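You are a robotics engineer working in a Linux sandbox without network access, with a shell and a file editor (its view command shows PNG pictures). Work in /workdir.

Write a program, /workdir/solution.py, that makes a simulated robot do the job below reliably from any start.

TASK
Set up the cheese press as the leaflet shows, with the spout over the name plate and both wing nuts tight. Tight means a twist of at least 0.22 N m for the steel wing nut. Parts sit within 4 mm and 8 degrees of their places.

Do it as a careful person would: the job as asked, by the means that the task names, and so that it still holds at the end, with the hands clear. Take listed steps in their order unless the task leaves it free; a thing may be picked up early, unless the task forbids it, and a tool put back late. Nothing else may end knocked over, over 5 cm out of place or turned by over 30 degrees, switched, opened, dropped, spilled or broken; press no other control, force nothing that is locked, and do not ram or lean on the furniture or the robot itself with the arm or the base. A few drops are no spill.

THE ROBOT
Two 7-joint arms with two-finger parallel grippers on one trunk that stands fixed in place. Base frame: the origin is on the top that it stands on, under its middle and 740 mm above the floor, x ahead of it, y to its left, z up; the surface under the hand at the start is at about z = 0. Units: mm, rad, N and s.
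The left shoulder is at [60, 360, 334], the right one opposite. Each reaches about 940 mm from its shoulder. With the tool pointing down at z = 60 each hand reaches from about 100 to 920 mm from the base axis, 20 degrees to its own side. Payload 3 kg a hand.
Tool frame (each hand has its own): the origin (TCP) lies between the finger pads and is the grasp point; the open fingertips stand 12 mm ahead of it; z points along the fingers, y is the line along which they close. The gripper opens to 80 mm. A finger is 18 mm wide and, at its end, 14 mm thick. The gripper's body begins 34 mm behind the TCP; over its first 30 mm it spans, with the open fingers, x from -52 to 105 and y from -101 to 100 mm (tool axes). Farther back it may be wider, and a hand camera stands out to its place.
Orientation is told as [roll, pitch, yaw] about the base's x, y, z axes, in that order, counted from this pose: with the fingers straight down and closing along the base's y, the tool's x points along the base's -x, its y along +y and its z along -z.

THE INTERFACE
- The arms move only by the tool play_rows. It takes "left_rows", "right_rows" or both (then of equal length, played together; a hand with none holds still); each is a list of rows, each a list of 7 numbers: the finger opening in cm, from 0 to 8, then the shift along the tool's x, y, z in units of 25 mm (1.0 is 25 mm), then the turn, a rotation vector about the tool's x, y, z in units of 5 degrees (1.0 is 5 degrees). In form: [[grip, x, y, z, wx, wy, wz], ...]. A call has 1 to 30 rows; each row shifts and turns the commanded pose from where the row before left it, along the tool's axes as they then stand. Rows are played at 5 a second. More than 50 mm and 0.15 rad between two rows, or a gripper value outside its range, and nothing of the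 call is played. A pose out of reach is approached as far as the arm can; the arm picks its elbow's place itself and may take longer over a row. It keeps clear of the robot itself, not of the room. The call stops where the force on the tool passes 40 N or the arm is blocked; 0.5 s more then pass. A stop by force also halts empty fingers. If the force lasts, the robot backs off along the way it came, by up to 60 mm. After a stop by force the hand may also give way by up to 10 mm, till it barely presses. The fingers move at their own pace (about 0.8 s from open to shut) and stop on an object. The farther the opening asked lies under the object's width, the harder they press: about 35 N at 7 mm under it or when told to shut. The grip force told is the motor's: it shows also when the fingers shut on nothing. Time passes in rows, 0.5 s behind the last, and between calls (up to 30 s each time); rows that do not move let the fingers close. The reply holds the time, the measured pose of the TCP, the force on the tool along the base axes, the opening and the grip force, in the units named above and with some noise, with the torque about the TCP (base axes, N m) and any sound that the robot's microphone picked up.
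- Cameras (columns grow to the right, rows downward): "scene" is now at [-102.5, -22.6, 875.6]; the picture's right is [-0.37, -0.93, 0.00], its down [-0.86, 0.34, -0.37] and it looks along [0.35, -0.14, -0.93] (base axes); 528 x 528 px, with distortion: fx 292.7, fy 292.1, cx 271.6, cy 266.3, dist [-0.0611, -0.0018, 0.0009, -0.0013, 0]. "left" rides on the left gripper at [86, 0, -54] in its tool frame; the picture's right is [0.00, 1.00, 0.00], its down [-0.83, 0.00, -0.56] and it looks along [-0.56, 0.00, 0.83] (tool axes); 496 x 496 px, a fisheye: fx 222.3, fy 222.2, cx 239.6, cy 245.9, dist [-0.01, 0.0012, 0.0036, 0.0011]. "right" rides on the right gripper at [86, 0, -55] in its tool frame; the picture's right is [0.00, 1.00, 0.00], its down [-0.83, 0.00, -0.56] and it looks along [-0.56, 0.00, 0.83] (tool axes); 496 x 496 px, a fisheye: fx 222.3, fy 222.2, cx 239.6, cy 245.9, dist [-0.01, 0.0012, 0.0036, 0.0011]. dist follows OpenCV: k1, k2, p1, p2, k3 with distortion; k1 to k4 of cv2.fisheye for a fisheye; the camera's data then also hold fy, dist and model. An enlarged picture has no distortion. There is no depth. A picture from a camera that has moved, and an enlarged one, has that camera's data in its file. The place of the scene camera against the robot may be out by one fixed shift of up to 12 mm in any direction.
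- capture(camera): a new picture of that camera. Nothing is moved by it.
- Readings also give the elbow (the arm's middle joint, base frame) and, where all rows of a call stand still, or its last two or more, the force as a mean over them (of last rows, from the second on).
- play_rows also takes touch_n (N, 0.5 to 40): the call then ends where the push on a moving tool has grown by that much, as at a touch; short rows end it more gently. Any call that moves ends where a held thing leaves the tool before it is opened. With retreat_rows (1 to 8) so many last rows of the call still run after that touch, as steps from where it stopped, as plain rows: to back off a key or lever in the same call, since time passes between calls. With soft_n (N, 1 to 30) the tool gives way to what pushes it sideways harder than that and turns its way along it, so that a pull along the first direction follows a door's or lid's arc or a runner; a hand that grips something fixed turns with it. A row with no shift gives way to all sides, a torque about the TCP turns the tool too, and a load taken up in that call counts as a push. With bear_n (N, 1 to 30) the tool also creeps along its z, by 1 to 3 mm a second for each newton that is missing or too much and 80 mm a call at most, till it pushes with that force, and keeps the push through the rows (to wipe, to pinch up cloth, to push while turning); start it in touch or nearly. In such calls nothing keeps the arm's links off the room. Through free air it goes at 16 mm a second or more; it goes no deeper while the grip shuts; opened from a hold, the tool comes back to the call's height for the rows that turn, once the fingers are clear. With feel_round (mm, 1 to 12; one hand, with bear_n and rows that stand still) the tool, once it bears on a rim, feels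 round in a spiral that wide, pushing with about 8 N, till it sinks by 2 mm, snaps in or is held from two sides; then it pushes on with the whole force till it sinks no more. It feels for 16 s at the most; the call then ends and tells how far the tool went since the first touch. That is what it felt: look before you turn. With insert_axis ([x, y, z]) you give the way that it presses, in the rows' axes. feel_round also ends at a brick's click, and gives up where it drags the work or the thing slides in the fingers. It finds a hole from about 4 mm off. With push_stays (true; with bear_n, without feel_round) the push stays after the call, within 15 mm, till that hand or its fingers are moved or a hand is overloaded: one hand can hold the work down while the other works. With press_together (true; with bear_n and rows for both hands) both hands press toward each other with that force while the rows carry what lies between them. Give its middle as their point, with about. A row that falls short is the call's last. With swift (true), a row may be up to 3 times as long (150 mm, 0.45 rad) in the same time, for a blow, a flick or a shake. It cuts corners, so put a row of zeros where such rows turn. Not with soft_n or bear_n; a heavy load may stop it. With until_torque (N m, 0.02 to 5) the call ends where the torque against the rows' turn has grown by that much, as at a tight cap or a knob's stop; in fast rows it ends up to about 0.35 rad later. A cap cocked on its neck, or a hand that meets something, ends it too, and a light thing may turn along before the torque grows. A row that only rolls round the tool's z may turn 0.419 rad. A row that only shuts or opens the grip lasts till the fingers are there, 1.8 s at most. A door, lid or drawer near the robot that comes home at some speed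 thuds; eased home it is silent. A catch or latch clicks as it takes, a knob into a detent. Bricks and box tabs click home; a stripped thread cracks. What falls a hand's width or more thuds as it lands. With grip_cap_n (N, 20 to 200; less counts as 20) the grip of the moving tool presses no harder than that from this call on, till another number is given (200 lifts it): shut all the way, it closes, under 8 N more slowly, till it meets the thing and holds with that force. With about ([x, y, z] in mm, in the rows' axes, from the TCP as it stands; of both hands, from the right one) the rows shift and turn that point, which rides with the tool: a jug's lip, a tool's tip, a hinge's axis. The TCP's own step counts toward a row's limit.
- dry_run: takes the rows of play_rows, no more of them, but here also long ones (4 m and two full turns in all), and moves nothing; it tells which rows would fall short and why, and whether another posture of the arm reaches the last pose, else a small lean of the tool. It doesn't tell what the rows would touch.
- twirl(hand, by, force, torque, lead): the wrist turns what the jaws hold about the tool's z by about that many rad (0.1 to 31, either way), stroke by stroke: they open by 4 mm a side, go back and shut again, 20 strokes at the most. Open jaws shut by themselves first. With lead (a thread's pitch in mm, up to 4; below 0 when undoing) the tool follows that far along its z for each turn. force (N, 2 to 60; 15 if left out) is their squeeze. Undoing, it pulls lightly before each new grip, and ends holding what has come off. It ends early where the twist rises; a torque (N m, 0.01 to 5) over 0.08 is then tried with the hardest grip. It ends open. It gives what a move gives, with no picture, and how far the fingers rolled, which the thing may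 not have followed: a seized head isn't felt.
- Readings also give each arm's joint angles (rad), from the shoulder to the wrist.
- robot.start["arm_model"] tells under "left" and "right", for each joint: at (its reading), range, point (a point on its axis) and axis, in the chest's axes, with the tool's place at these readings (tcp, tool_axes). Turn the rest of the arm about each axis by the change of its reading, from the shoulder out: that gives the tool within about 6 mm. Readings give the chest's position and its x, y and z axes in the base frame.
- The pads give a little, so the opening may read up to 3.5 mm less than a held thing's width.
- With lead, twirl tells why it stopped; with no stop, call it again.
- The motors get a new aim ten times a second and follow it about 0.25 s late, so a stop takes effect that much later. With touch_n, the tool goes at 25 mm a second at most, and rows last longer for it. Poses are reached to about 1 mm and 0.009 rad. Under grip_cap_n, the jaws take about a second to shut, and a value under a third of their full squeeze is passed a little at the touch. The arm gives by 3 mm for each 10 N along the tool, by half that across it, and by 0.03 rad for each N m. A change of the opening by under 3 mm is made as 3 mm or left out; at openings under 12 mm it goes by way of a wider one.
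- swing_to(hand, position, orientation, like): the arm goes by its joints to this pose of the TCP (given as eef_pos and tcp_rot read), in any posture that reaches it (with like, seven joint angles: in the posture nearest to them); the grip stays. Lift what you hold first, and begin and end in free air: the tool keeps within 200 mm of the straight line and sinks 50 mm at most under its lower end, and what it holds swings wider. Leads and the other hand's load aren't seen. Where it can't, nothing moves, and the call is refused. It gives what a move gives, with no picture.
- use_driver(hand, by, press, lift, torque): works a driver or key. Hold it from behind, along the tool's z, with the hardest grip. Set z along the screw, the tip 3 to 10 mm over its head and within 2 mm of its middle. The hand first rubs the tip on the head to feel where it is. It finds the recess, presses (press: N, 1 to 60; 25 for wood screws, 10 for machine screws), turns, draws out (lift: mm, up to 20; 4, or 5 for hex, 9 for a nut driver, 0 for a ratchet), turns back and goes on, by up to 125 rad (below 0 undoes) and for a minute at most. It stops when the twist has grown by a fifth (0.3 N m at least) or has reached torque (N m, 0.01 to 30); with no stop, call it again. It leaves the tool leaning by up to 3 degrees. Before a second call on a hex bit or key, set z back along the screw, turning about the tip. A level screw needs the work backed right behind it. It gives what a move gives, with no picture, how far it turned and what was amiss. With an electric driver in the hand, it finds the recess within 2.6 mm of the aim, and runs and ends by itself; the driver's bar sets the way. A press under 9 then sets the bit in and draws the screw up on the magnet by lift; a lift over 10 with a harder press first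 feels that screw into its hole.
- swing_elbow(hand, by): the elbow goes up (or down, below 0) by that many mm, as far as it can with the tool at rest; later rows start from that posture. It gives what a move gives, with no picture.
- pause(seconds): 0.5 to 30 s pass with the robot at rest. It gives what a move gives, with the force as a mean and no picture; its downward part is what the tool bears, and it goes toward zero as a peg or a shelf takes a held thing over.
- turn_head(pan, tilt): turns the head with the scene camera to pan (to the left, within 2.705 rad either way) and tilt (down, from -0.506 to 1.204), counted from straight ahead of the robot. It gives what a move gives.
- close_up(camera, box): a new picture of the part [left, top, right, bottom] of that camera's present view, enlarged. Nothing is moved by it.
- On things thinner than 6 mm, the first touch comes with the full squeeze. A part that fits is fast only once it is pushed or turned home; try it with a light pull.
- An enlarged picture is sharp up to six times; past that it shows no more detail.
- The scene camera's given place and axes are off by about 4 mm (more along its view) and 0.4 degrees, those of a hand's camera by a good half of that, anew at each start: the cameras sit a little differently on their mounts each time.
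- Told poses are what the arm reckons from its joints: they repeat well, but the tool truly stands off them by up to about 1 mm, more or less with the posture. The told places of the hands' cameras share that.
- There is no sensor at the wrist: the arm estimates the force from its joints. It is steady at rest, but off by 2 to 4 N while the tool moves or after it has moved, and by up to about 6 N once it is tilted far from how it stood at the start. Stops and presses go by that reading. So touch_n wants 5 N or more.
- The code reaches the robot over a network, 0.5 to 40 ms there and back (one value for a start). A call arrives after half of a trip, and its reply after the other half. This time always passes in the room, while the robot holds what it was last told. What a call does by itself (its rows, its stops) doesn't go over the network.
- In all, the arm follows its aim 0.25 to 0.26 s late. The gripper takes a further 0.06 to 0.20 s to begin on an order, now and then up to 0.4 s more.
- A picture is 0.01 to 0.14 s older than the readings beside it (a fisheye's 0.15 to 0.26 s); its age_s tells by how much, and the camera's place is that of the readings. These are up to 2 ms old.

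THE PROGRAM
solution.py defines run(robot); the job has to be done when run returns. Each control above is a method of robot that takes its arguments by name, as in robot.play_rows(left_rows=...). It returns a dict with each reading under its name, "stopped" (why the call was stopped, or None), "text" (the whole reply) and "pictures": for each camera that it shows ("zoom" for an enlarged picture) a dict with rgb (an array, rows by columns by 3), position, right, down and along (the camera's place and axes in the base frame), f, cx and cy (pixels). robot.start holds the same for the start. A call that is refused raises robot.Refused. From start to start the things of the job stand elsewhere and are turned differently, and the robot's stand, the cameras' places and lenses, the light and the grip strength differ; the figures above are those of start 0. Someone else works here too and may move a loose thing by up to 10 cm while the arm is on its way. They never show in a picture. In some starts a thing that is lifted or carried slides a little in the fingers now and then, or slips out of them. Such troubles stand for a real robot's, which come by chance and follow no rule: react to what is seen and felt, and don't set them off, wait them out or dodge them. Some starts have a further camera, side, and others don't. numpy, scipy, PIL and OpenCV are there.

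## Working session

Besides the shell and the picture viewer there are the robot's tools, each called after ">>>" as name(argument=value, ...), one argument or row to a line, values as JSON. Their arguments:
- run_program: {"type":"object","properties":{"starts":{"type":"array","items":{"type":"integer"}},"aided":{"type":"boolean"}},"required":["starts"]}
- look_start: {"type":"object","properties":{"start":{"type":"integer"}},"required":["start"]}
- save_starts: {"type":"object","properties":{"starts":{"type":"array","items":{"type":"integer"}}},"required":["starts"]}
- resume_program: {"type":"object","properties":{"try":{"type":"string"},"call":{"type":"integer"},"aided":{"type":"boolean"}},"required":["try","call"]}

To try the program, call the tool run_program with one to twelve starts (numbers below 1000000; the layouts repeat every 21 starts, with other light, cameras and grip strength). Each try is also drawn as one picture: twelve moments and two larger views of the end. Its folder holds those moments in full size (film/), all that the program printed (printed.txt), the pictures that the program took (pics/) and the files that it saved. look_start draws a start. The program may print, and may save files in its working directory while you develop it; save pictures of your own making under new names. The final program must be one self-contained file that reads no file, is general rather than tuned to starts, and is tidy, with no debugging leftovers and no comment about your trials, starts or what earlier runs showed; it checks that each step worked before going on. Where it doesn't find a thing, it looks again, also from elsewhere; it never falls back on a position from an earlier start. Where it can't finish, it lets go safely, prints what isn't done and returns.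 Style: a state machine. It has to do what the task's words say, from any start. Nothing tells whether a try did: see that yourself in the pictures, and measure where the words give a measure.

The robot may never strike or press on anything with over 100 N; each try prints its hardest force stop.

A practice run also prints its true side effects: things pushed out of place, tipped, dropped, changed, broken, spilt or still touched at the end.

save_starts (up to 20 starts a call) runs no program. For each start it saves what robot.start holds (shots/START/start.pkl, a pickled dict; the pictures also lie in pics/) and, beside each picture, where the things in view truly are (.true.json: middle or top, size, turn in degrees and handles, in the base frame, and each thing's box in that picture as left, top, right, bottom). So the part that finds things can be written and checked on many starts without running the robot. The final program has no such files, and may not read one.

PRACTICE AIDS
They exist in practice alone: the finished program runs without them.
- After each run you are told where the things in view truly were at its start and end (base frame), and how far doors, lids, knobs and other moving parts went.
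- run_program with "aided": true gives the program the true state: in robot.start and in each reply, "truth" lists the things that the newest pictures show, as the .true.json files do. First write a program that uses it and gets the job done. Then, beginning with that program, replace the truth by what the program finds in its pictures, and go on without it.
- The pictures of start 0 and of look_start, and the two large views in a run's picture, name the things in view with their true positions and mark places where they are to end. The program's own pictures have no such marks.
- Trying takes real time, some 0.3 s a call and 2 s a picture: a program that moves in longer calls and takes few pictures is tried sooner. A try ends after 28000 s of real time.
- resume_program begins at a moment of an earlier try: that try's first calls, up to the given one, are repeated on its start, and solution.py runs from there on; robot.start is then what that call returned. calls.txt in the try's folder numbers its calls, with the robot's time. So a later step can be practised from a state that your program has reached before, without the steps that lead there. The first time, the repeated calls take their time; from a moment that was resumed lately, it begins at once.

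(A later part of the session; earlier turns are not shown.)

>>> run_program(
  starts=[147,148,149,150,151,152,153,154,155,156,157,158],
)

```text
start 147: the program ran to its end; ended at 974 s after 1027 calls; force stops 0; side effects: none; picture: runs/044_start147/film.png
truly, at the start (base frame, mm): press base middle [311.0, -94.0, 110.0], turned -93.0 degrees; drip tray middle [141.0, 159.0, 10.0], turned -54.0 degrees; curd hoop middle [522.0, -27.0, 38.0], turned 119.0 degrees; pusher block middle [327.0, 158.0, 26.0], turned -165.0 degrees; press beam middle [407.0, -448.0, 11.0], turned 57.0 degrees; press spring middle [288.0, -387.0, 16.0], turned 48.0 degrees; press spring middle [215.0, -255.0, 16.0], turned 158.0 degrees; steel wing nut middle [142.0, -194.0, 9.0], turned -22.0 degrees; steel wing nut middle [261.0, -504.0, 9.0], turned 119.0 degrees; cheese press leaflet middle [653.0, -365.0, 133.0], turned -91.0 degrees; canning jar middle [690.0, 280.0, 84.0], turned -76.0 degrees; canning jar middle [620.0, -730.0, 63.0], turned -104.0 degrees
truly, at the end (base frame, mm): press base middle [311.0, -94.0, 110.0], turned -93.0 degrees; drip tray middle [298.0, -91.0, 42.0], turned -97.0 degrees; curd hoop middle [311.0, -89.0, 76.0], turned -45.0 degrees; follower disc middle [173.0, -608.0, 18.0], turned -178.0 degrees; pusher block middle [327.0, 158.0, 26.0], turned -165.0 degrees; press beam middle [407.0, -448.0, 11.0], turned 57.0 degrees; press spring middle [288.0, -387.0, 16.0], turned 48.0 degrees; press spring middle [215.0, -255.0, 16.0], turned 158.0 degrees; steel wing nut middle [142.0, -194.0, 9.0], turned -22.0 degrees; steel wing nut middle [261.0, -504.0, 9.0], turned 119.0 degrees
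grasp: the right arm was hindered: stopped in row 4 (right hand): the held thing left the tool; the commanded pose is now the measured one
approach: the drip tray is not where it was seen
seat: the curd hoop does not go in
seat: the curd hoop does not go in
grasp: the left arm was hindered: stopped in row 5 (left hand): the held thing left the tool; the commanded pose is now the measured one
seat: the curd hoop does not go in
check: the curd hoop is not seen at its place
survey: the curd hoop is not to be seen
choose: no arm can move the curd hoop
survey: the curd hoop is not to be seen
survey: the curd hoop is not to be seen
choose: no arm can move the curd hoop
Not done: the curd hoop is not in place; the follower is not in place; the pusher is not in place; the beam is not in place; the spring is not in place; the spring is not in place; the wing nut is not in place; the wing nut is not in place; the wing nuts are not known to be tight

start 148: the program ran to its end; ended at 1016 s after 845 calls; force stops 0; side effects: none; picture: runs/044_start148/film.png
truly, at the start (base frame, mm): press base middle [245.0, 74.0, 110.0], turned -157.0 degrees; drip tray middle [302.0, 370.0, 10.0], turned 6.0 degrees; curd hoop middle [404.0, -172.0, 38.0], turned -90.0 degrees; follower disc middle [53.0, -178.0, 18.0], turned -121.0 degrees; pusher block middle [469.0, 36.0, 26.0], turned 97.0 degrees; press beam middle [262.0, -191.0, 11.0], turned -99.0 degrees; press spring middle [143.0, -185.0, 16.0], turned -172.0 degrees; press spring middle [145.0, -111.0, 16.0], turned 16.0 degrees; steel wing nut middle [313.0, -381.0, 9.0], turned -15.0 degrees; steel wing nut middle [351.0, -261.0, 9.0], turned 82.0 degrees; canning jar middle [620.0, -530.0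, 63.0], turned -104.0 degrees; cheese press leaflet middle [647.0, -145.0, 133.0], turned -85.0 degrees
truly, at the end (base frame, mm): press base middle [245.0, 73.0, 110.0], turned -157.0 degrees; drip tray middle [239.0, 87.0, 41.0], turned -157.0 degrees; curd hoop middle [245.0, 74.0, 73.0], turned -90.0 degrees; follower disc middle [245.0, 74.0, 101.0], turned 67.0 degrees; pusher block middle [245.0, 74.0, 121.0], turned 104.0 degrees; press beam middle [245.0, 73.0, 158.0], turned -157.0 degrees; press spring middle [164.0, 39.0, 185.0], turned 135.0 degrees; press spring middle [326.0, 108.0, 186.0], turned 37.0 degrees; steel wing nut middle [164.0, 39.0, 212.0], turned 154.0 degrees; steel wing nut middle [326.0, 108.0, 214.0], turned -137.0 degrees
grasp: the right arm was hindered: stopped in row 7 (right hand): the held thing left the tool; the commanded pose is now the measured one
approach: the follower is not where it was seen
The cheese press is set up, and both wing nuts are tight.

start 149: the program ran to its end; ended at 902 s after 758 calls; force stops 0; side effects: none; picture: runs/044_start149/film.png
truly, at the start (base frame, mm): press base middle [323.0, -91.0, 110.0], turned 180.0 degrees; drip tray middle [237.0, 161.0, 10.0], turned -107.0 degrees; curd hoop middle [415.0, -306.0, 38.0], turned 151.0 degrees; follower disc middle [427.0, -473.0, 18.0], turned -86.0 degrees; pusher block middle [471.0, 132.0, 26.0], turned 176.0 degrees; press beam middle [306.0, -595.0, 11.0], turned 178.0 degrees; press spring middle [14.0, -191.0, 16.0], turned -29.0 degrees; press spring middle [129.0, -505.0, 16.0], turned -149.0 degrees; steel wing nut middle [220.0, -527.0, 9.0], turned -8.0 degrees; steel wing nut middle [305.0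, -285.0, 9.0], turned 93.0 degrees; cheese press leaflet middle [625.0, -430.0, 133.0], turned -99.0 degrees; canning jar middle [620.0, -730.0, 63.0], turned -104.0 degrees
truly, at the end (base frame, mm): press base middle [323.0, -91.0, 110.0], turned 180.0 degrees; drip tray middle [323.0, -78.0, 41.0], turned -180.0 degrees; curd hoop middle [322.0, -92.0, 73.0], turned -172.0 degrees; follower disc middle [321.0, -92.0, 101.0], turned 21.0 degrees; pusher block middle [321.0, -92.0, 121.0], turned 146.0 degrees; press beam middle [323.0, -91.0, 158.0], turned 180.0 degrees; press spring middle [234.0, -90.0, 185.0], turned -90.0 degrees; press spring middle [410.0, -92.0, 186.0], turned -60.0 degrees; steel wing nut middle [235.0, -90.0, 212.0], turned -1.0 degrees; steel wing nut middle [411.0, -91.0, 213.0], turned 150.0 degrees
The cheese press is set up, and both wing nuts are tight.

start 150: the program ran to its end; ended at 591 s after 666 calls; force stops 0; side effects: none; picture: runs/044_start150/film.png
truly, at the start (base frame, mm): press base middle [366.0, 195.0, 110.0], turned -93.0 degrees; drip tray middle [345.0, 408.0, 10.0], turned 92.0 degrees; curd hoop middle [397.0, -50.0, 38.0], turned -148.0 degrees; follower disc middle [417.0, -185.0, 18.0], turned 77.0 degrees; pusher block middle [508.0, 292.0, 26.0], turned -180.0 degrees; press beam middle [239.0, -79.0, 11.0], turned 97.0 degrees; press spring middle [135.0, 166.0, 16.0], turned 160.0 degrees; press spring middle [126.0, 103.0, 16.0], turned -148.0 degrees; steel wing nut middle [200.0, -295.0, 9.0], turned -141.0 degrees; steel wing nut middle [214.0, 134.0, 9.0], turned -175.0 degrees; cheese press leaflet middle [634.0, 42.0, 133.0], turned -91.0 degrees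; canning jar middle [690.0, 580.0, 84.0], turned -76.0 degrees; canning jar middle [680.0, 700.0, 63.0], turned -90.0 degrees; canning jar middle [620.0, -430.0, 63.0], turned -104.0 degrees; canning jar middle [540.0, 780.0, 63.0], turned -104.0 degrees
truly, at the end (base frame, mm): press base middle [366.0, 195.0, 110.0], turned -93.0 degrees; drip tray middle [350.0, 195.0, 42.0], turned -92.0 degrees; curd hoop middle [397.0, -50.0, 38.0], turned -148.0 degrees; follower disc middle [417.0, -185.0, 18.0], turned 77.0 degrees; pusher block middle [508.0, 292.0, 26.0], turned -180.0 degrees; press beam middle [239.0, -79.0, 11.0], turned 97.0 degrees; press spring middle [135.0, 166.0, 16.0], turned 160.0 degrees; press spring middle [126.0, 103.0, 16.0], turned -148.0 degrees; steel wing nut middle [200.0, -295.0, 9.0], turned -141.0 degrees; steel wing nut middle [214.0, 134.0, 9.0], turned -175.0 degrees
seat: the drip tray does not go in
seat: the drip tray does not go in
carry: the drip tray has slipped out
survey: the drip tray is not to be seen
survey: the drip tray is not to be seen
survey: the drip tray is not to be seen
survey: the drip tray is not to be seen
survey: the drip tray is not to be seen
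survey: the drip tray is not to be seen
approach: the drip tray is not where it was seen
Not done: the drip tray is not in place; the curd hoop is not in place; the follower is not in place; the pusher is not in place; the beam is not in place; the spring is not in place; the spring is not in place; the wing nut is not in place; the wing nut is not in place; the wing nuts are not known to be tight

start 151: the program ran to its end; ended at 946 s after 789 calls; force stops 0; side effects: none; picture: runs/044_start151/film.png
truly, at the start (base frame, mm): press base middle [325.0, -199.0, 110.0], turned 89.0 degrees; drip tray middle [208.0, 60.0, 10.0], turned 134.0 degrees; curd hoop middle [150.0, -212.0, 38.0], turned 12.0 degrees; follower disc middle [301.0, -404.0, 18.0], turned 45.0 degrees; pusher block middle [461.0, -76.0, 26.0], turned -37.0 degrees; press beam middle [170.0, -531.0, 11.0], turned 82.0 degrees; press spring middle [393.0, -532.0, 16.0], turned 68.0 degrees; press spring middle [312.0, -578.0, 16.0], turned -167.0 degrees; steel wing nut middle [328.0, -514.0, 9.0], turned 4.0 degrees; steel wing nut middle [214.0, -365.0, 9.0], turned 95.0 degrees; canning jar middle [690.0, 180.0, 84.0], turned -76.0 degrees; cheese press leaflet middle [633.0, -384.0, 133.0], turned -86.0 degrees; canning jar middle [680.0, 300.0, 63.0], turned -90.0 degrees
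truly, at the end (base frame, mm): press base middle [325.0, -199.0, 110.0], turned 89.0 degrees; drip tray middle [340.0, -200.0, 42.0], turned 89.0 degrees; curd hoop middle [325.0, -200.0, 73.0], turned 108.0 degrees; follower disc middle [326.0, -201.0, 101.0], turned 147.0 degrees; pusher block middle [325.0, -200.0, 121.0], turned -69.0 degrees; press beam middle [325.0, -198.0, 159.0], turned -91.0 degrees; press spring middle [323.0, -286.0, 187.0], turned 97.0 degrees; press spring middle [326.0, -111.0, 184.0], turned -93.0 degrees; steel wing nut middle [324.0, -287.0, 214.0], turned 90.0 degrees; steel wing nut middle [326.0, -111.0, 212.0], turned -108.0 degrees
approach: the drip tray is not where it was seen
The cheese press is set up, and both wing nuts are tight.

start 152: the program ran to its end; ended at 964 s after 765 calls; force stops 0; side effects: none; picture: runs/044_start152/film.png
truly, at the start (base frame, mm): press base middle [368.0, 265.0, 110.0], turned -96.0 degrees; drip tray middle [259.0, 558.0, 10.0], turned -54.0 degrees; curd hoop middle [365.0, 9.0, 38.0], turned -85.0 degrees; follower disc middle [422.0, -153.0, 18.0], turned 99.0 degrees; pusher block middle [514.0, 464.0, 26.0], turned 154.0 degrees; press beam middle [135.0, -144.0, 11.0], turned -114.0 degrees; press spring middle [196.0, 99.0, 16.0], turned 63.0 degrees; press spring middle [235.0, 43.0, 16.0], turned -42.0 degrees; steel wing nut middle [283.0, -82.0, 9.0], turned -85.0 degrees; steel wing nut middle [83.0, 153.0, 9.0], turned 136.0 degrees; cheese press leaflet middle [613.0, 91.0, 133.0], turned -82.0 degrees; canning jar middle [690.0, 680.0, 84.0], turned -76.0 degrees
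truly, at the end (base frame, mm): press base middle [368.0, 265.0, 110.0], turned -96.0 degrees; drip tray middle [354.0, 266.0, 42.0], turned -96.0 degrees; curd hoop middle [368.0, 264.0, 73.0], turned -66.0 degrees; follower disc middle [367.0, 265.0, 101.0], turned -174.0 degrees; pusher block middle [367.0, 265.0, 121.0], turned 71.0 degrees; press beam middle [368.0, 265.0, 158.0], turned 83.0 degrees; press spring middle [358.0, 177.0, 185.0], turned 38.0 degrees; press spring middle [378.0, 352.0, 186.0], turned 13.0 degrees; steel wing nut middle [378.0, 352.0, 213.0], turned -5.0 degrees; steel wing nut middle [358.0, 177.0, 212.0], turned -134.0 degrees
The cheese press is set up, and both wing nuts are tight.

start 153: the program ran to its end; ended at 906 s after 756 calls; force stops 0; side effects: none; picture: runs/044_start153/film.png
truly, at the start (base frame, mm): press base middle [482.0, 424.0, 110.0], turned 103.0 degrees; drip tray middle [148.0, 556.0, 10.0], turned 18.0 degrees; curd hoop middle [372.0, 52.0, 38.0], turned -92.0 degrees; follower disc middle [446.0, -57.0, 18.0], turned -86.0 degrees; pusher block middle [451.0, 190.0, 26.0], turned 27.0 degrees; press beam middle [216.0, 6.0, 11.0], turned -108.0 degrees; press spring middle [315.0, 246.0, 16.0], turned -147.0 degrees; press spring middle [116.0, 158.0, 16.0], turned 75.0 degrees; steel wing nut middle [228.0, -246.0, 9.0], turned 65.0 degrees; steel wing nut middle [285.0, -187.0, 9.0], turned -5.0 degrees; cheese press leaflet middle [621.0, 24.0, 133.0], turned -92.0 degrees; canning jar middle [690.0, 680.0, 84.0], turned -76.0 degrees; canning jar middle [540.0, 880.0, 63.0], turned -104.0 degrees; canning jar middle [680.0, 800.0, 63.0], turned -90.0 degrees
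truly, at the end (base frame, mm): press base middle [482.0, 424.0, 110.0], turned 103.0 degrees; drip tray middle [496.0, 428.0, 41.0], turned 103.0 degrees; curd hoop middle [483.0, 424.0, 73.0], turned -173.0 degrees; follower disc middle [482.0, 423.0, 101.0], turned -34.0 degrees; pusher block middle [482.0, 423.0, 121.0], turned 57.0 degrees; press beam middle [482.0, 425.0, 158.0], turned -77.0 degrees; press spring middle [500.0, 338.0, 186.0], turned 0.0 degrees; press spring middle [463.0, 511.0, 185.0], turned 160.0 degrees; steel wing nut middle [463.0, 510.0, 212.0], turned -92.0 degrees; steel wing nut middle [501.0, 339.0, 213.0], turned 134.0 degrees
The cheese press is set up, and both wing nuts are tight.

start 154: the program ran to its end; ended at 937 s after 803 calls; force stops 0; side effects: none; picture: runs/044_start154/film.png
truly, at the start (base frame, mm): press base middle [372.0, 57.0, 110.0], turned -101.0 degrees; drip tray middle [488.0, 326.0, 10.0], turned -3.0 degrees; curd hoop middle [156.0, 8.0, 38.0], turned -175.0 degrees; follower disc middle [352.0, -332.0, 18.0], turned 178.0 degrees; pusher block middle [196.0, 112.0, 26.0], turned -167.0 degrees; press beam middle [439.0, -213.0, 11.0], turned 90.0 degrees; press spring middle [68.0, -104.0, 16.0], turned 14.0 degrees; press spring middle [351.0, -233.0, 16.0], turned 72.0 degrees; steel wing nut middle [256.0, -179.0, 9.0], turned 43.0 degrees; steel wing nut middle [318.0, -180.0, 9.0], turned -104.0 degrees; cheese press leaflet middle [617.0, -192.0, 133.0], turned -87.0 degrees; canning jar middle [690.0, 480.0, 84.0], turned -76.0 degrees; canning jar middle [620.0, -530.0, 63.0], turned -104.0 degrees; canning jar middle [680.0, 600.0, 63.0], turned -90.0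 degrees
truly, at the end (base frame, mm): press base middle [372.0, 57.0, 110.0], turned -101.0 degrees; drip tray middle [358.0, 60.0, 41.0], turned -101.0 degrees; curd hoop middle [372.0, 56.0, 73.0], turned 124.0 degrees; follower disc middle [372.0, 57.0, 101.0], turned -163.0 degrees; pusher block middle [372.0, 57.0, 121.0], turned 164.0 degrees; press beam middle [372.0, 56.0, 158.0], turned 79.0 degrees; press spring middle [355.0, -30.0, 185.0], turned 31.0 degrees; press spring middle [391.0, 142.0, 186.0], turned 106.0 degrees; steel wing nut middle [355.0, -30.0, 212.0], turned 158.0 degrees; steel wing nut middle [390.0, 143.0, 213.0], turned -164.0 degrees
approach: the curd hoop is not where it was seen
The cheese press is set up, and both wing nuts are tight.

start 155: the program ran to its end; ended at 1093 s after 902 calls; force stops 0; side effects: none; picture: runs/044_start155/film.png
truly, at the start (base frame, mm): press base middle [284.0, -100.0, 110.0], turned 6.0 degrees; drip tray middle [162.0, 152.0, 10.0], turned 90.0 degrees; curd hoop middle [366.0, -308.0, 38.0], turned -92.0 degrees; follower disc middle [159.0, -543.0, 18.0], turned -42.0 degrees; pusher block middle [549.0, -31.0, 26.0], turned 29.0 degrees; press beam middle [349.0, -476.0, 11.0], turned 15.0 degrees; press spring middle [209.0, -266.0, 16.0], turned -60.0 degrees; press spring middle [258.0, -346.0, 16.0], turned -101.0 degrees; steel wing nut middle [155.0, -245.0, 9.0], turned 98.0 degrees; steel wing nut middle [426.0, -592.0, 9.0], turned 131.0 degrees; cheese press leaflet middle [602.0, -322.0, 133.0], turned -82.0 degrees; canning jar middle [620.0, -730.0, 63.0], turned -104.0 degrees
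truly, at the end (base frame, mm): press base middle [284.0, -100.0, 110.0], turned 6.0 degrees; drip tray middle [284.0, -114.0, 41.0], turned 6.0 degrees; curd hoop middle [284.0, -100.0, 73.0], turned -77.0 degrees; follower disc middle [284.0, -100.0, 101.0], turned -81.0 degrees; pusher block middle [284.0, -100.0, 121.0], turned 52.0 degrees; press beam middle [284.0, -99.0, 158.0], turned 6.0 degrees; press spring middle [371.0, -90.0, 184.0], turned -41.0 degrees; press spring middle [196.0, -109.0, 186.0], turned -126.0 degrees; steel wing nut middle [371.0, -90.0, 212.0], turned -93.0 degrees; steel wing nut middle [196.0, -109.0, 214.0], turned 112.0 degrees
approach: the drip tray is not where it was seen
carry: the right arm was hindered: stopped (right hand): the held thing left the tool; the commanded pose is now the measured one
The cheese press is set up, and both wing nuts are tight.

start 156: the program ran to its end; ended at 931 s after 790 calls; force stops 0; side effects: none; picture: runs/044_start156/film.png
truly, at the start (base frame, mm): press base middle [351.0, -224.0, 110.0], turned -87.0 degrees; drip tray middle [343.0, 35.0, 10.0], turned 24.0 degrees; curd hoop middle [388.0, -430.0, 38.0], turned -95.0 degrees; follower disc middle [447.0, -604.0, 18.0], turned 168.0 degrees; pusher block middle [177.0, -133.0, 26.0], turned 98.0 degrees; press beam middle [334.0, -648.0, 11.0], turned -102.0 degrees; press spring middle [214.0, -623.0, 16.0], turned -161.0 degrees; press spring middle [282.0, -486.0, 16.0], turned 19.0 degrees; steel wing nut middle [159.0, -609.0, 9.0], turned -113.0 degrees; steel wing nut middle [288.0, -407.0, 9.0], turned 42.0 degrees; canning jar middle [690.0, 180.0, 84.0], turned -76.0 degrees;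 cheese press leaflet middle [639.0, -465.0, 133.0], turned -83.0 degrees; canning jar middle [680.0, 300.0, 63.0], turned -90.0 degrees
truly, at the end (base frame, mm): press base middle [350.0, -224.0, 110.0], turned -87.0 degrees; drip tray middle [336.0, -225.0, 41.0], turned -88.0 degrees; curd hoop middle [351.0, -223.0, 73.0], turned 8.0 degrees; follower disc middle [351.0, -223.0, 101.0], turned -30.0 degrees; pusher block middle [351.0, -223.0, 121.0], turned 114.0 degrees; press beam middle [351.0, -225.0, 158.0], turned 93.0 degrees; press spring middle [346.0, -137.0, 186.0], turned -65.0 degrees; press spring middle [355.0, -313.0, 185.0], turned 52.0 degrees; steel wing nut middle [356.0, -312.0, 212.0], turned -123.0 degrees; steel wing nut middle [345.0, -137.0, 213.0], turned -94.0 degrees
approach: the curd hoop is not where it was seen
The cheese press is set up, and both wing nuts are tight.

start 157: the program ran to its end; ended at 1022 s after 881 calls; force stops 0; side effects: none; picture: runs/044_start157/film.png
truly, at the start (base frame, mm): press base middle [363.0, -135.0, 110.0], turned -105.0 degrees; drip tray middle [261.0, 132.0, 10.0], turned 161.0 degrees; curd hoop middle [268.0, -392.0, 38.0], turned 84.0 degrees; follower disc middle [92.0, -172.0, 18.0], turned -51.0 degrees; pusher block middle [539.0, -24.0, 26.0], turned -177.0 degrees; press beam middle [183.0, -508.0, 11.0], turned 3.0 degrees; press spring middle [452.0, -475.0, 16.0], turned -148.0 degrees; steel wing nut middle [424.0, -419.0, 9.0], turned -100.0 degrees; steel wing nut middle [281.0, -619.0, 9.0], turned -2.0 degrees; canning jar middle [620.0, -730.0, 63.0], turned -104.0 degrees; cheese press leaflet middle [631.0, -323.0, 133.0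], turned -90.0 degrees; canning jar middle [690.0, 280.0, 84.0], turned -76.0 degrees
truly, at the end (base frame, mm): press base middle [363.0, -135.0, 110.0], turned -105.0 degrees; drip tray middle [350.0, -131.0, 42.0], turned -106.0 degrees; curd hoop middle [363.0, -134.0, 73.0], turned 52.0 degrees; follower disc middle [363.0, -135.0, 101.0], turned -157.0 degrees; pusher block middle [362.0, -136.0, 121.0], turned -121.0 degrees; press beam middle [364.0, -135.0, 158.0], turned -105.0 degrees; press spring middle [387.0, -51.0, 186.0], turned -97.0 degrees; press spring middle [340.0, -221.0, 185.0], turned 40.0 degrees; steel wing nut middle [387.0, -50.0, 213.0], turned -16.0 degrees; steel wing nut middle [340.0, -220.0, 212.0], turned 110.0 degrees
carry: the right arm was hindered: stopped (right hand): the held thing left the tool; the commanded pose is now the measured one
grasp: the right arm was hindered: stopped in row 5 (right hand): the held thing left the tool; the commanded pose is now the measured one
The cheese press is set up, and both wing nuts are tight.

start 158: the program ran to its end; ended at 1074 s after 859 calls; force stops 0; side effects: none; picture: runs/044_start158/film.png
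truly, at the start (base frame, mm): press base middle [198.0, -12.0, 110.0], turned 176.0 degrees; drip tray middle [286.0, 243.0, 10.0], turned -22.0 degrees; curd hoop middle [351.0, -289.0, 38.0], turned 21.0 degrees; follower disc middle [276.0, -513.0, 18.0], turned 5.0 degrees; pusher block middle [540.0, 77.0, 26.0], turned -47.0 degrees; press beam middle [484.0, -162.0, 11.0], turned -90.0 degrees; press spring middle [296.0, -423.0, 16.0], turned -54.0 degrees; press spring middle [411.0, -93.0, 16.0], turned -124.0 degrees; steel wing nut middle [178.0, -283.0, 9.0], turned -90.0 degrees; steel wing nut middle [255.0, -173.0, 9.0], turned -64.0 degrees; canning jar middle [620.0, -630.0, 63.0], turned -104.0 degrees; cheese press leaflet middle [645.0, -315.0, 133.0], turned -95.0 degrees
truly, at the end (base frame, mm): press base middle [198.0, -12.0, 110.0], turned 176.0 degrees; drip tray middle [200.0, 3.0, 41.0], turned 176.0 degrees; curd hoop middle [199.0, -11.0, 73.0], turned 54.0 degrees; follower disc middle [199.0, -12.0, 101.0], turned 125.0 degrees; pusher block middle [198.0, -11.0, 121.0], turned -79.0 degrees; press beam middle [199.0, -13.0, 158.0], turned 176.0 degrees; press spring middle [110.0, -5.0, 184.0], turned -145.0 degrees; press spring middle [285.0, -18.0, 186.0], turned -103.0 degrees; steel wing nut middle [110.0, -6.0, 212.0], turned -150.0 degrees; steel wing nut middle [286.0, -18.0, 214.0], turned -52.0 degrees
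The cheese press is set up, and both wing nuts are tight.
```

```bash
cd /workdir; awk '/STATE approach/{f=1} f' runs/044_start150/log.txt | grep -v ' pic ' | cut -c1-250 | head -90
```

```text
STATE approach call 39 t38 placed 0 setbacks 0
  #40 swing r t41.1 p[515.2, 254.5, 257.0] r[0.134, 0.119, -2.646] F[-0.9, -1.9, -0.2] T[0.23, -0.19, 0.0] g80.0/0   qerr 0.00 [ 0.76  0.79  0.34  1.13 -0.44  1.24 -2.49]
  #41 swing r t42.8 p[273.8, 437.4, 112.5] r[0.005, 0.548, -2.054] F[0.9, -0.6, 0.2] T[0.21, 0.01, 0.09] g80.0/0   qerr 0.01 [ 0.95  1.06  0.5   1.27 -1.05  0.5  -2.29]
  #42 play_ r t44.1 p[273.6, 437.7, 112.1] r[0.003, 0.548, -2.054] F[-0.1, -1.2, 0.1] T[0.16, -0.07, 0.05] g15.6/0    
   locate m0.77 n190 moved [-0.8 -0.   0. ] -0.1deg
   locate m0.86 n31 moved [-0.   0.1  0. ] 0.0deg
=refit drip tray True m0.86 n31 at [344.4 408.2  10. ]
  #46 play_ r t46.1 p[272.5, 437.9, 111.9] r[0.003, 0.548, -2.054] F[0.7, -1.1, 0.1] T[0.18, -0.01, 0.13] g15.6/0    
  #47 play_ r t49.4 p[273.0, 438.2, 45.2] r[0.002, 0.548, -2.054] F[-0.6, -0.1, -0.4] T[0.1, -0.09, 0.07] g15.6/0 {'touch_n': 8}   
   locate m0.80 n230 moved [-0.7  0.2  0. ] 0.4deg
   locate m0.92 n58 moved [-0.6 -0.   0. ] 0.0deg
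=refit drip tray True m0.92 n58 at [343.6 408.5  10. ]
   cpu approach 1.3
STATE grasp call 50 t50 placed 0 setbacks 0
  #51 play_ r t52.1 p[271.8, 437.7, 44.7] r[0.003, 0.548, -2.045] F[0.1, -0.2, 0.1] T[0.11, -0.04, 0.1] g15.6/0    
  #52 play_ r t53.6 p[271.7, 437.9, 25.2] r[0.003, 0.548, -2.045] F[-0.5, -0.7, 0.8] T[-0.02, -0.03, 0.15] g15.6/0 {'touch_n': 6.0}   
  #53 play_ r t54.9 p[271.9, 438.0, 22.5] r[0.003, 0.548, -2.045] F[-0.9, -0.8, 2.6] T[-0.02, -0.04, 0.18] g15.6/0 {'touch_n': 6.0}   
  #54 play_ r t56.0 p[272.0, 438.1, 22.6] r[0.002, 0.548, -2.047] F[-0.9, -2.9, 5.1] T[-0.09, 0.08, 0.12] g3.1/39    
  #58 play_ r t59.3 p[271.5, 437.3, 112.3] r[-0.006, 0.55, -2.051] F[-0.7, 0.2, -1.2] T[0.03, 0.03, -0.14] g3.1/39    
   cpu grasp 0.2
STATE carry call 58 t59 placed 0 setbacks 0
=grip drip tray [0.89, 0.89, 0.61, 0.68, 0.61, 0.47, 0.69, 0.5, 0.42, 0.73, 0.73, 0.58, 0.55, 0.68, 0.52] [-8.7 62.5 21.3] at [342.7 413.5  98.8]
  #62 swing r t62.1 p[443.1, 395.5, 193.1] r[-0.222, 0.333, -2.871] F[-0.9, -1.7, -1.0] T[0.3, -0.01, 0.01] g3.0/39   qerr 0.01 [ 0.75  1.08  0.66  1.02 -0.85  0.87 -1.99]
  #63 swing r t63.1 p[513.0, 349.4, 230.7] r[-0.255, 0.159, 3.067] F[-1.3, -0.9, -3.6] T[0.27, -0.12, -0.04] g2.9/40   qerr 0.07 [ 0.68  1.07  0.68  0.9  -0.69  1.04 -1.85]
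  #64 swing r t64.1 p[571.5, 293.0, 269.5] r[-0.231, -0.04, 2.761] F[-1.2, -0.9, -2.1] T[0.21, -0.14, -0.11] g2.9/39   qerr 0.03 [ 0.56  1.1   0.8   0.75 -0.63  1.25 -1.69]
  #65 swing r t65.3 p[516.9, 276.1, 246.9] r[0.009, -0.031, 2.348] F[1.0, -1.2, -1.1] T[0.32, -0.04, -0.04] g2.9/39   qerr 0.01 [ 0.66  1.01  0.61  0.83 -0.48  1.41 -1.25]
  #66 swing r t66.6 p[476.2, 243.2, 240.4] r[0.162, 0.126, 1.916] F[-1.2, 0.1, -0.7] T[0.03, -0.19, 0.05] g2.9/39   qerr 0.00 [ 0.76  0.92  0.4   0.92 -0.3   1.56 -0.82]
  #67 swing r t67.9 p[445.5, 202.1, 251.1] r[0.162, 0.356, 1.455] F[0.5, 0.3, -2.5] T[-0.06, 0.05, -0.1] g2.9/39   qerr 0.01 [ 0.86  0.83  0.21  1.   -0.15  1.72 -0.39]
  #68 swing r t69.2 p[418.6, 159.4, 277.5] r[0.002, 0.55, 0.918] F[0.5, -0.5, -2.0] T[0.07, -0.05, -0.17] g2.9/39   qerr 0.02 [0.95 0.73 0.02 1.09 0.01 1.87 0.05]
   cpu carry 0.6
STATE seat call 68 t69 placed 0 setbacks 0
=grip drip tray [0.26, 0.28, 0.24, 0.38, 0.28, 0.34, 0.29, 0.4, 0.25, 0.26, 0.19, 0.25, 0.33, 0.29] [-8.7 62.5 21.3] at [353.1 195.3 264.8]
   locate m0.87 n124 moved [-1.7 -1.2 -0. ] -0.2deg
=press True at [365.3 193.5 111.1]
  #72 play_ r t71.4 p[417.2, 158.0, 278.0] r[0.002, 0.55, 0.919] F[1.4, 0.1, -1.5] T[0.05, 0.07, -0.18] g2.9/39    
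  #73 play_ r t74.1 p[417.0, 157.9, 79.1] r[0.003, 0.548, 0.911] F[0.2, -2.7, 0.3] T[0.3, -0.25, -0.02] g2.9/40    
=grip drip tray [0.29, 0.28, 0.25, 0.35, 0.28, 0.36, 0.3, 0.36, 0.25, 0.27, 0.22, 0.25, 0.32, 0.3] [-8.7 62.5 21.3] at [351.4 194.5  66.8]
   locate m0.71 n102 moved [1.1 1.3 0. ] 0.1deg
   locate m0.70 n102 moved [ 0. -0.  0.] 0.0deg
  #77 play_ r t76.3 p[417.7, 159.4, 79.1] r[0.003, 0.548, 0.911] F[0.0, -2.5, -1.7] T[0.14, -0.16, -0.06] g2.9/39    
  #78 play_ r t77.0 p[417.7, 159.4, 79.2] r[0.003, 0.546, 0.911] F[0.0, -2.6, -1.8] T[0.15, -0.16, -0.04] g2.9/39    
  #79 play_ r t77.7 p[418.5, 160.2, 79.7] r[0.0, 0.548, 0.918] F[0.6, -2.8, -2.4] T[0.14, -0.06, -0.1] g2.9/39    
  #80 play_ r t78.4 p[417.9, 160.1, 80.3] r[0.0, 0.546, 0.918] F[1.8, -2.7, -2.4] T[0.16, 0.08, -0.21] g2.9/39    
  #81 play_ r t80.7 p[418.3, 159.8, 63.1] r[0.004, 0.55, 0.92] F[1.5, -1.3, 1.8] T[0.19, 0.02, -0.02] g2.8/39 {'touch_n': 6.0}   
  #82 play_ r t81.7 p[418.4, 159.9, 61.4] r[0.003, 0.548, 0.92] F[0.9, -0.8, 2.3] T[0.11, -0.01, 0.07] g2.8/39 {'touch_n': 6.0} ["stopped in row 1 (right hand): the force on the tool changed by as much as was asked; the commanded pose now lies on the
  #83 play_ r t82.4 p[418.4, 159.7, 63.0] r[0.002, 0.546, 0.92] F[-0.1, -1.2, 0.1] T[0.17, -0.21, -0.08] g2.8/39    
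  #84 play_ r t83.5 p[418.6, 159.7, 61.3] r[0.003, 0.546, 0.92] F[-0.1, -1.1, 1.4] T[0.1, -0.06, -0.03] g2.8/39 {'touch_n': 6.0} ["stopped in row 1 (right hand): the force on the tool changed by as much as was asked; the commanded pose now lies on th
=let_in drip tray False foot 38.7
  #85 play_ r t84.6 p[418.5, 159.4, 80.0] r[0.0, 0.546, 0.918] F[0.3, -0.3, -2.8] T[-0.06, -0.02, -0.18] g2.9/39    
  #86 play_ r t85.3 p[417.4, 159.0, 79.1] r[0.002, 0.553, 0.911] F[0.8, -0.3, -1.8] T[-0.04, -0.03, -0.18] g2.9/39    
  #87 play_ r t86.0 p[417.4, 159.1, 79.3] r[0.002, 0.553, 0.911] F[0.8, -0.2, -1.8] T[-0.04, -0.03, -0.16] g2.9/38    
=grip drip tray [0.31, 0.3, 0.34, 0.44, 0.31, 0.44, 0.32, 0.46, 0.27, 0.33, 0.22, 0.27, 0.39, 0.35] [-8.7 62.5 21.3] at [351.7 195.5  66.8]
   locate m0.75 n102 moved [-1.7 -0.5  0. ] 0.3deg
   locate m0.75 n102 moved [-0.  0. -0.] 0.0deg
  #91 play_ r t88.2 p[415.9, 157.5, 79.5] r[-0.002, 0.553, 0.918] F[0.8, -0.1, -1.3] T[0.06, -0.03, -0.08] g2.9/39    
  #92 play_ r t88.9 p[416.0, 157.5, 79.4] r[-0.002, 0.553, 0.918] F[0.8, -0.1, -1.3] T[0.06, -0.04, -0.07] g2.9/39    
  #93 play_ r t89.6 p[415.4, 158.2, 79.9] r[0.002, 0.546, 0.92] F[0.7, -0.5, -1.7] T[0.1, -0.01, -0.1] g2.9/39    
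  #94 play_ r t90.3 p[415.4, 158.1, 79.4] r[0.002, 0.546, 0.92] F[0.4, -0.6, -1.8] T[0.12, -0.02, -0.04] g2.9/39    
  #95 play_ r t92.8 p[417.1, 158.8, 65.5] r[0.005, 0.545, 0.916] F[1.1, -0.5, -1.4] T[0.22, -0.07, -0.3] g2.8/39 {'touch_n': 6.0} ["stopped in row 9 (right hand): the force on the tool changed by as much as was asked; the commanded pose now lies on t
  #96 play_ r t93.5 p[416.0, 158.1, 67.7] r[0.004, 0.548, 0.918] F[-0.1, -1.5, -1.6] T[0.06, -0.02, -0.23] g2.9/39    
  #97 play_ r t94.6 p[415.0, 157.9, 63.6] r[0.009, 0.546, 0.928] F[0.4, -2.2, 1.5] T[0.26, -0.12, -0.06] g2.8/39 {'touch_n': 6.0}   
  #98 play_ r t95.3 p[415.6, 159.5, 63.4] r[0.008, 0.546, 0.932] F[-1.0, -3.4, 3.4] T[0.39, -0.09, -0.16] g2.8/39    
  #99 play_ r t96.3 p[416.5, 159.9, 62.6] r[0.009, 0.546, 0.93] F[-0.2, -3.4, 3.1] T[0.3, -0.08, -0.22] g2.8/38 {'touch_n': 6.0} ["stopped in row 1 (right hand): the force on the tool changed by as much as was asked; the commanded pose now lies on th
  #100 play_ r t97.0 p[415.5, 159.6, 64.1] r[0.007, 0.548, 0.928] F[0.5, -2.1, -0.1] T[0.22, -0.05, -0.23] g2.8/39    
  #101 play_ r t98.2 p[417.1, 160.0, 63.0] r[0.002, 0.548, 0.922] F[1.9, -0.5, 0.1] T[0.27, -0.08, -0.32] g2.9/39 {'touch_n': 6.0} ["stopped in row 2 (right hand): the force on the tool changed by as much as was asked; the commanded pose now lies on 
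=let_in drip tray False foot 40.4
  #102 play_ r t99.3 p[415.8, 159.1, 78.0] r[-0.001, 0.548, 0.925] F[-0.2, -1.5, -3.1] T[0.04, -0.14, -0.33] g2.9/39    
  #103 play_ r t100.0 p[415.9, 159.0, 78.4] r[-0.001, 0.548, 0.925] F[0.3, -1.3, -3.1] T[-0.01, -0.08, -0.34] g2.9/39    
  #104 play_ r t100.7 p[415.9, 159.0, 78.4] r[-0.001, 0.548, 0.925] F[0.1, -1.2, -3.1] T[0.0, -0.1, -0.31] g2.9/39    
=grip drip tray [0.35, 0.31, 0.36, 0.45, 0.35, 0.44, 0.35, 0.44, 0.28, 0.36, 0.23, 0.27, 0.4, 0.4] [-8.7 62.5 21.3] at [349.7 194.4  65.6]
   locate m0.73 n102 moved [-0.2  0.1  0. ] 0.1deg
   locate m0.73 n102 moved [0. 0. 0.] -0.0deg
  #108 play_ r t102.9 p[416.6, 160.2, 77.8] r[-0.001, 0.548, 0.925] F[-0.4, -1.4, -2.2] T[0.04, -0.19, -0.23] g2.9/39    
  #109 play_ r t103.6 p[416.3, 160.0, 78.3] r[-0.001, 0.548, 0.925] F[-0.4, -1.2, -2.2] T[0.04, -0.17, -0.22] g2.9/39    
  #110 play_ r t104.3 p[417.2, 160.9, 79.6] r[0.0, 0.555, 0.916] F[0.3, -1.3, -2.4] T[0.06, -0.06, -0.25] g2.9/39    
  #111 play_ r t105.0 p[417.2, 160.9, 79.3] r[0.005, 0.548, 0.92] F[0.3, -2.6, -1.6] T[0.14, -0.11, -0.21] g2.9/38    
  #112 play_ r t107.5 p[417.4, 160.4, 62.6] r[0.01, 0.546, 0.925] F[1.6, -0.3, 3.1] T[0.37, -0.11, -0.18] g2.8/39 {'touch_n': 6.0}   
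  #113 play_ r t108.4 p[417.5, 159.6, 62.2] r[0.009, 0.543, 0.922] F[4.8, 1.4, 2.7] T[0.16, -0.05, -0.34] g2.9/39    
  #114 play_ r t109.4 p[417.3, 159.4, 61.8] r[0.007, 0.544, 0.923] F[2.9, 1.3, 0.7] T[0.18, -0.08, -0.27] g2.9/39 {'touch_n': 6.0} ["stopped in row 1 (right hand): the force on the tool changed by as much as was asked; the commanded pose now lies on 
  #115 play_ r t110.1 p[417.1, 159.2, 62.6] r[0.005, 0.543, 0.921] F[2.8, 0.6, -0.5] T[0.12, -0.12, -0.32] g2.9/39    
  #116 play_ r t111.3 p[417.1, 159.8, 61.7] r[0.007, 0.546, 0.925] F[2.4, -0.4, -0.8] T[0.19, 0.03, -0.33] g2.8/39 {'touch_n': 6.0} ["stopped in row 2 (right hand): the force on the tool changed by as much as was asked; the commanded pose now lies on
=let_in drip tray False foot 39.4
  #117 play_ r t112.4 p[415.8, 158.5, 78.8] r[0.004, 0.548, 0.927] F[1.2, -2.9, -3.6] T[0.15, 0.06, -0.29] g2.9/39    
  #118 play_ r t113.1 p[415.8, 158.4, 79.1] r[0.0, 0.546, 0.923] F[1.2, -2.7, -3.5] T[0.12, 0.08, -0.26] g2.9/39    
  #119 play_ r t113.8 p[415.8, 158.4, 79.2] r[0.0, 0.546, 0.925] F[1.2, -2.7, -3.4] T[0.1, 0.07, -0.24] g2.9/39    
=grip drip tray [0.27, 0.27, 0.36, 0.37, 0.29, 0.37, 0.24, 0.44, 0.24, 0.26, 0.21, 0.25, 0.32, 0.28] [-8.7 62.5 21.3] at [349.7 193.8  66.5]
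   locate m0.72 n102 moved [0.2 0.  0. ] 0.0deg
   locate m0.73 n102 moved [-0. -0. -0.] 0.0deg
  #123 play_ r t116.0 p[417.0, 157.3, 78.6] r[0.0, 0.546, 0.924] F[1.1, -2.1, -2.2] T[-0.02, 0.03, -0.17] g2.9/39    
  #124 play_ r t116.7 p[416.9, 157.4, 78.6] r[0.0, 0.546, 0.925] F[1.1, -2.1, -2.2] T[-0.01, 0.04, -0.17] g2.9/39    
```

```bash
cd /workdir && grep -E 'STATE|=plan|=grip|=let_in|!!|=refit|=press' runs/044_start147/log.txt | sed -E 's/\[0\.[0-9]+(, -?[0-9.]+)+\]//; s/ \[ ?-?[0-9. -]{28,}\]//g' | cut -c1-160 | head -90
```

```text
STATE start call 0 t0 placed 0 setbacks 0
STATE survey call 13 t12 placed 0 setbacks 0
STATE read_plate call 31 t18 placed 0 setbacks 0
=press True at [311.7 -92.9 111.1]
STATE choose call 38 t39 placed 0 setbacks 0
=plan drip tray right cost 4.3 (0.4 3.2) press grasp [-17.  63.  22.] lean 0.00
STATE approach call 38 t39 placed 0 setbacks 0
=refit drip tray True m0.94 n27 at [143.6 158.4  10. ]
=refit drip tray True m0.86 n38 at [143.6 158.3  10. ]
STATE grasp call 51 t57 placed 0 setbacks 0
!! grasp: the right arm was hindered: stopped in row 4 (right hand): the held thing left the tool; the commanded pose is now the measured one
STATE recover call 61 t67 placed 0 setbacks 1
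STATE survey call 64 t72 placed 0 setbacks 1
=press True at [309.7 -97.2 111.1]
STATE choose call 84 t81 placed 0 setbacks 1
=plan drip tray right cost 4.4 (0.5 3.1) press grasp [-17.  63.  22.] lean 0.00
STATE approach call 84 t81 placed 0 setbacks 1
=refit drip tray True m0.93 n27 at [149.4 157.   10. ]
=refit drip tray False m0.23 n206 at [149.4 157.   10. ]
!! approach: the drip tray is not where it was seen
STATE recover call 95 t100 placed 0 setbacks 2
STATE survey call 97 t106 placed 0 setbacks 2
=press True at [309.7 -97.1 111.1]
STATE choose call 116 t114 placed 0 setbacks 2
=plan drip tray right cost 4.9 (0.7 2.3) press grasp [ 0. 65. 22.] lean 0.30
STATE approach call 116 t114 placed 0 setbacks 2
=refit drip tray True m0.83 n27 at [101.8 184.6  10. ]
=refit drip tray True m0.75 n43 at [102.5 184.7  10. ]
STATE grasp call 127 t136 placed 0 setbacks 2
STATE carry call 135 t146 placed 0 setbacks 2
=grip drip tray  [ 7.  62.5 21.6] at [104.  186.6  98.8]
STATE seat call 143 t154 placed 0 setbacks 2
=grip drip tray  [ 4.6 62.9 23.6] at [295.7 -92.8 263.7]
=press True at [312.9 -96.4 111.1]
=grip drip tray  [ 4.2 63.2 23.7] at [298.4 -94.8  67.6]
=let_in drip tray True foot 31.4
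STATE check call 160 t170 placed 0 setbacks 2
=refit drip tray True m0.90 n40 at [298.5 -94.3  42. ]
STATE choose call 164 t174 placed 1 setbacks 0
=plan curd hoop left cost 0.7 (0.0 0.3) press grasp [ 0. 44. 70.] lean 0.00
STATE approach call 164 t174 placed 1 setbacks 0
=refit curd hoop True m0.37 n138 at [523.2 -26.9  37.5]
=refit curd hoop True m0.36 n76 at [522.5 -27.   37.5]
STATE grasp call 177 t191 placed 1 setbacks 0
STATE carry call 185 t200 placed 1 setbacks 0
=grip curd hoop  [ 0.1 43.5 70.4] at [522.2 -28.1 127.2]
STATE seat call 188 t203 placed 1 setbacks 0
=grip curd hoop  [-0.3 43.4 71.2] at [312.6 -96.8 291.4]
=press True at [310.9 -94.4 111.1]
=grip curd hoop  [-0.4 43.3 70.3] at [310.9 -94.8 102.3]
=let_in curd hoop False foot 39.0
=grip curd hoop  [ 1.8 43.6 70.9] at [311.3 -89.2 101.1]
=let_in curd hoop False foot 38.7
=grip curd hoop  [ 3.4 43.5 70.8] at [312.2 -89.4 100.5]
=let_in curd hoop False foot 39.2
=grip curd hoop  [ 4.5 43.7 71. ] at [311.6 -88.1 101.7]
=let_in curd hoop False foot 39.5
=grip curd hoop  [ 5.4 43.6 71.2] at [312.1 -88.4 101.2]
=let_in curd hoop False foot 39.0
=grip curd hoop  [ 6.3 43.6 71.3] at [312.6 -87.8 102.1]
=let_in curd hoop False foot 39.2
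=grip curd hoop  [ 6.7 43.8 71.3] at [312.4 -88.5 101.4]
=let_in curd hoop False foot 39.0
!! seat: the curd hoop does not go in
STATE recover call 301 t306 placed 1 setbacks 1
STATE carry call 303 t311 placed 1 setbacks 1
=grip curd hoop  [ 7.6 43.6 71. ] at [312.6 -89.5 181.4]
STATE seat call 306 t313 placed 1 setbacks 1
=grip curd hoop  [ 7.6 43.6 71. ] at [311.1 -94.2 291.9]
=press True at [311.9 -93.9 111.1]
=grip curd hoop  [ 7.2 43.7 71.1] at [311.7 -94.2 100.9]
=let_in curd hoop False foot 39.3
=grip curd hoop  [ 7.2 43.6 71.2] at [311.7 -89.1 100.8]
=let_in curd hoop False foot 39.6
=grip curd hoop  [ 7.7 43.4 71.4] at [311.6 -89.1 101.1]
=let_in curd hoop False foot 39.5
=grip curd hoop  [ 8.1 43.6 71.2] at [313.  -88.6 101. ]
=let_in curd hoop False foot 39.2
=grip curd hoop  [ 8.4 43.5 71.1] at [312.1 -89.2 101.2]
=let_in curd hoop False foot 39.3
=grip curd hoop  [ 9.3 43.7 71.1] at [313.3 -88.6 100.7]
=let_in curd hoop False foot 39.3
=grip curd hoop  [ 9.2 43.6 71.1] at [313.  -88.6 101.2]
=let_in curd hoop False foot 39.3
!! seat: the curd hoop does not go in
STATE recover call 419 t416 placed 1 setbacks 2
STATE carry call 421 t421 placed 1 setbacks 2
=grip curd hoop  [ 9.9 43.3 71.6] at [311.9 -88.3 180.5]
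STATE lay_down call 425 t427 placed 1 setbacks 2
=grip curd hoop  [ 9.3 43.2 71.9] at [529.3   0.1 127.5]
```

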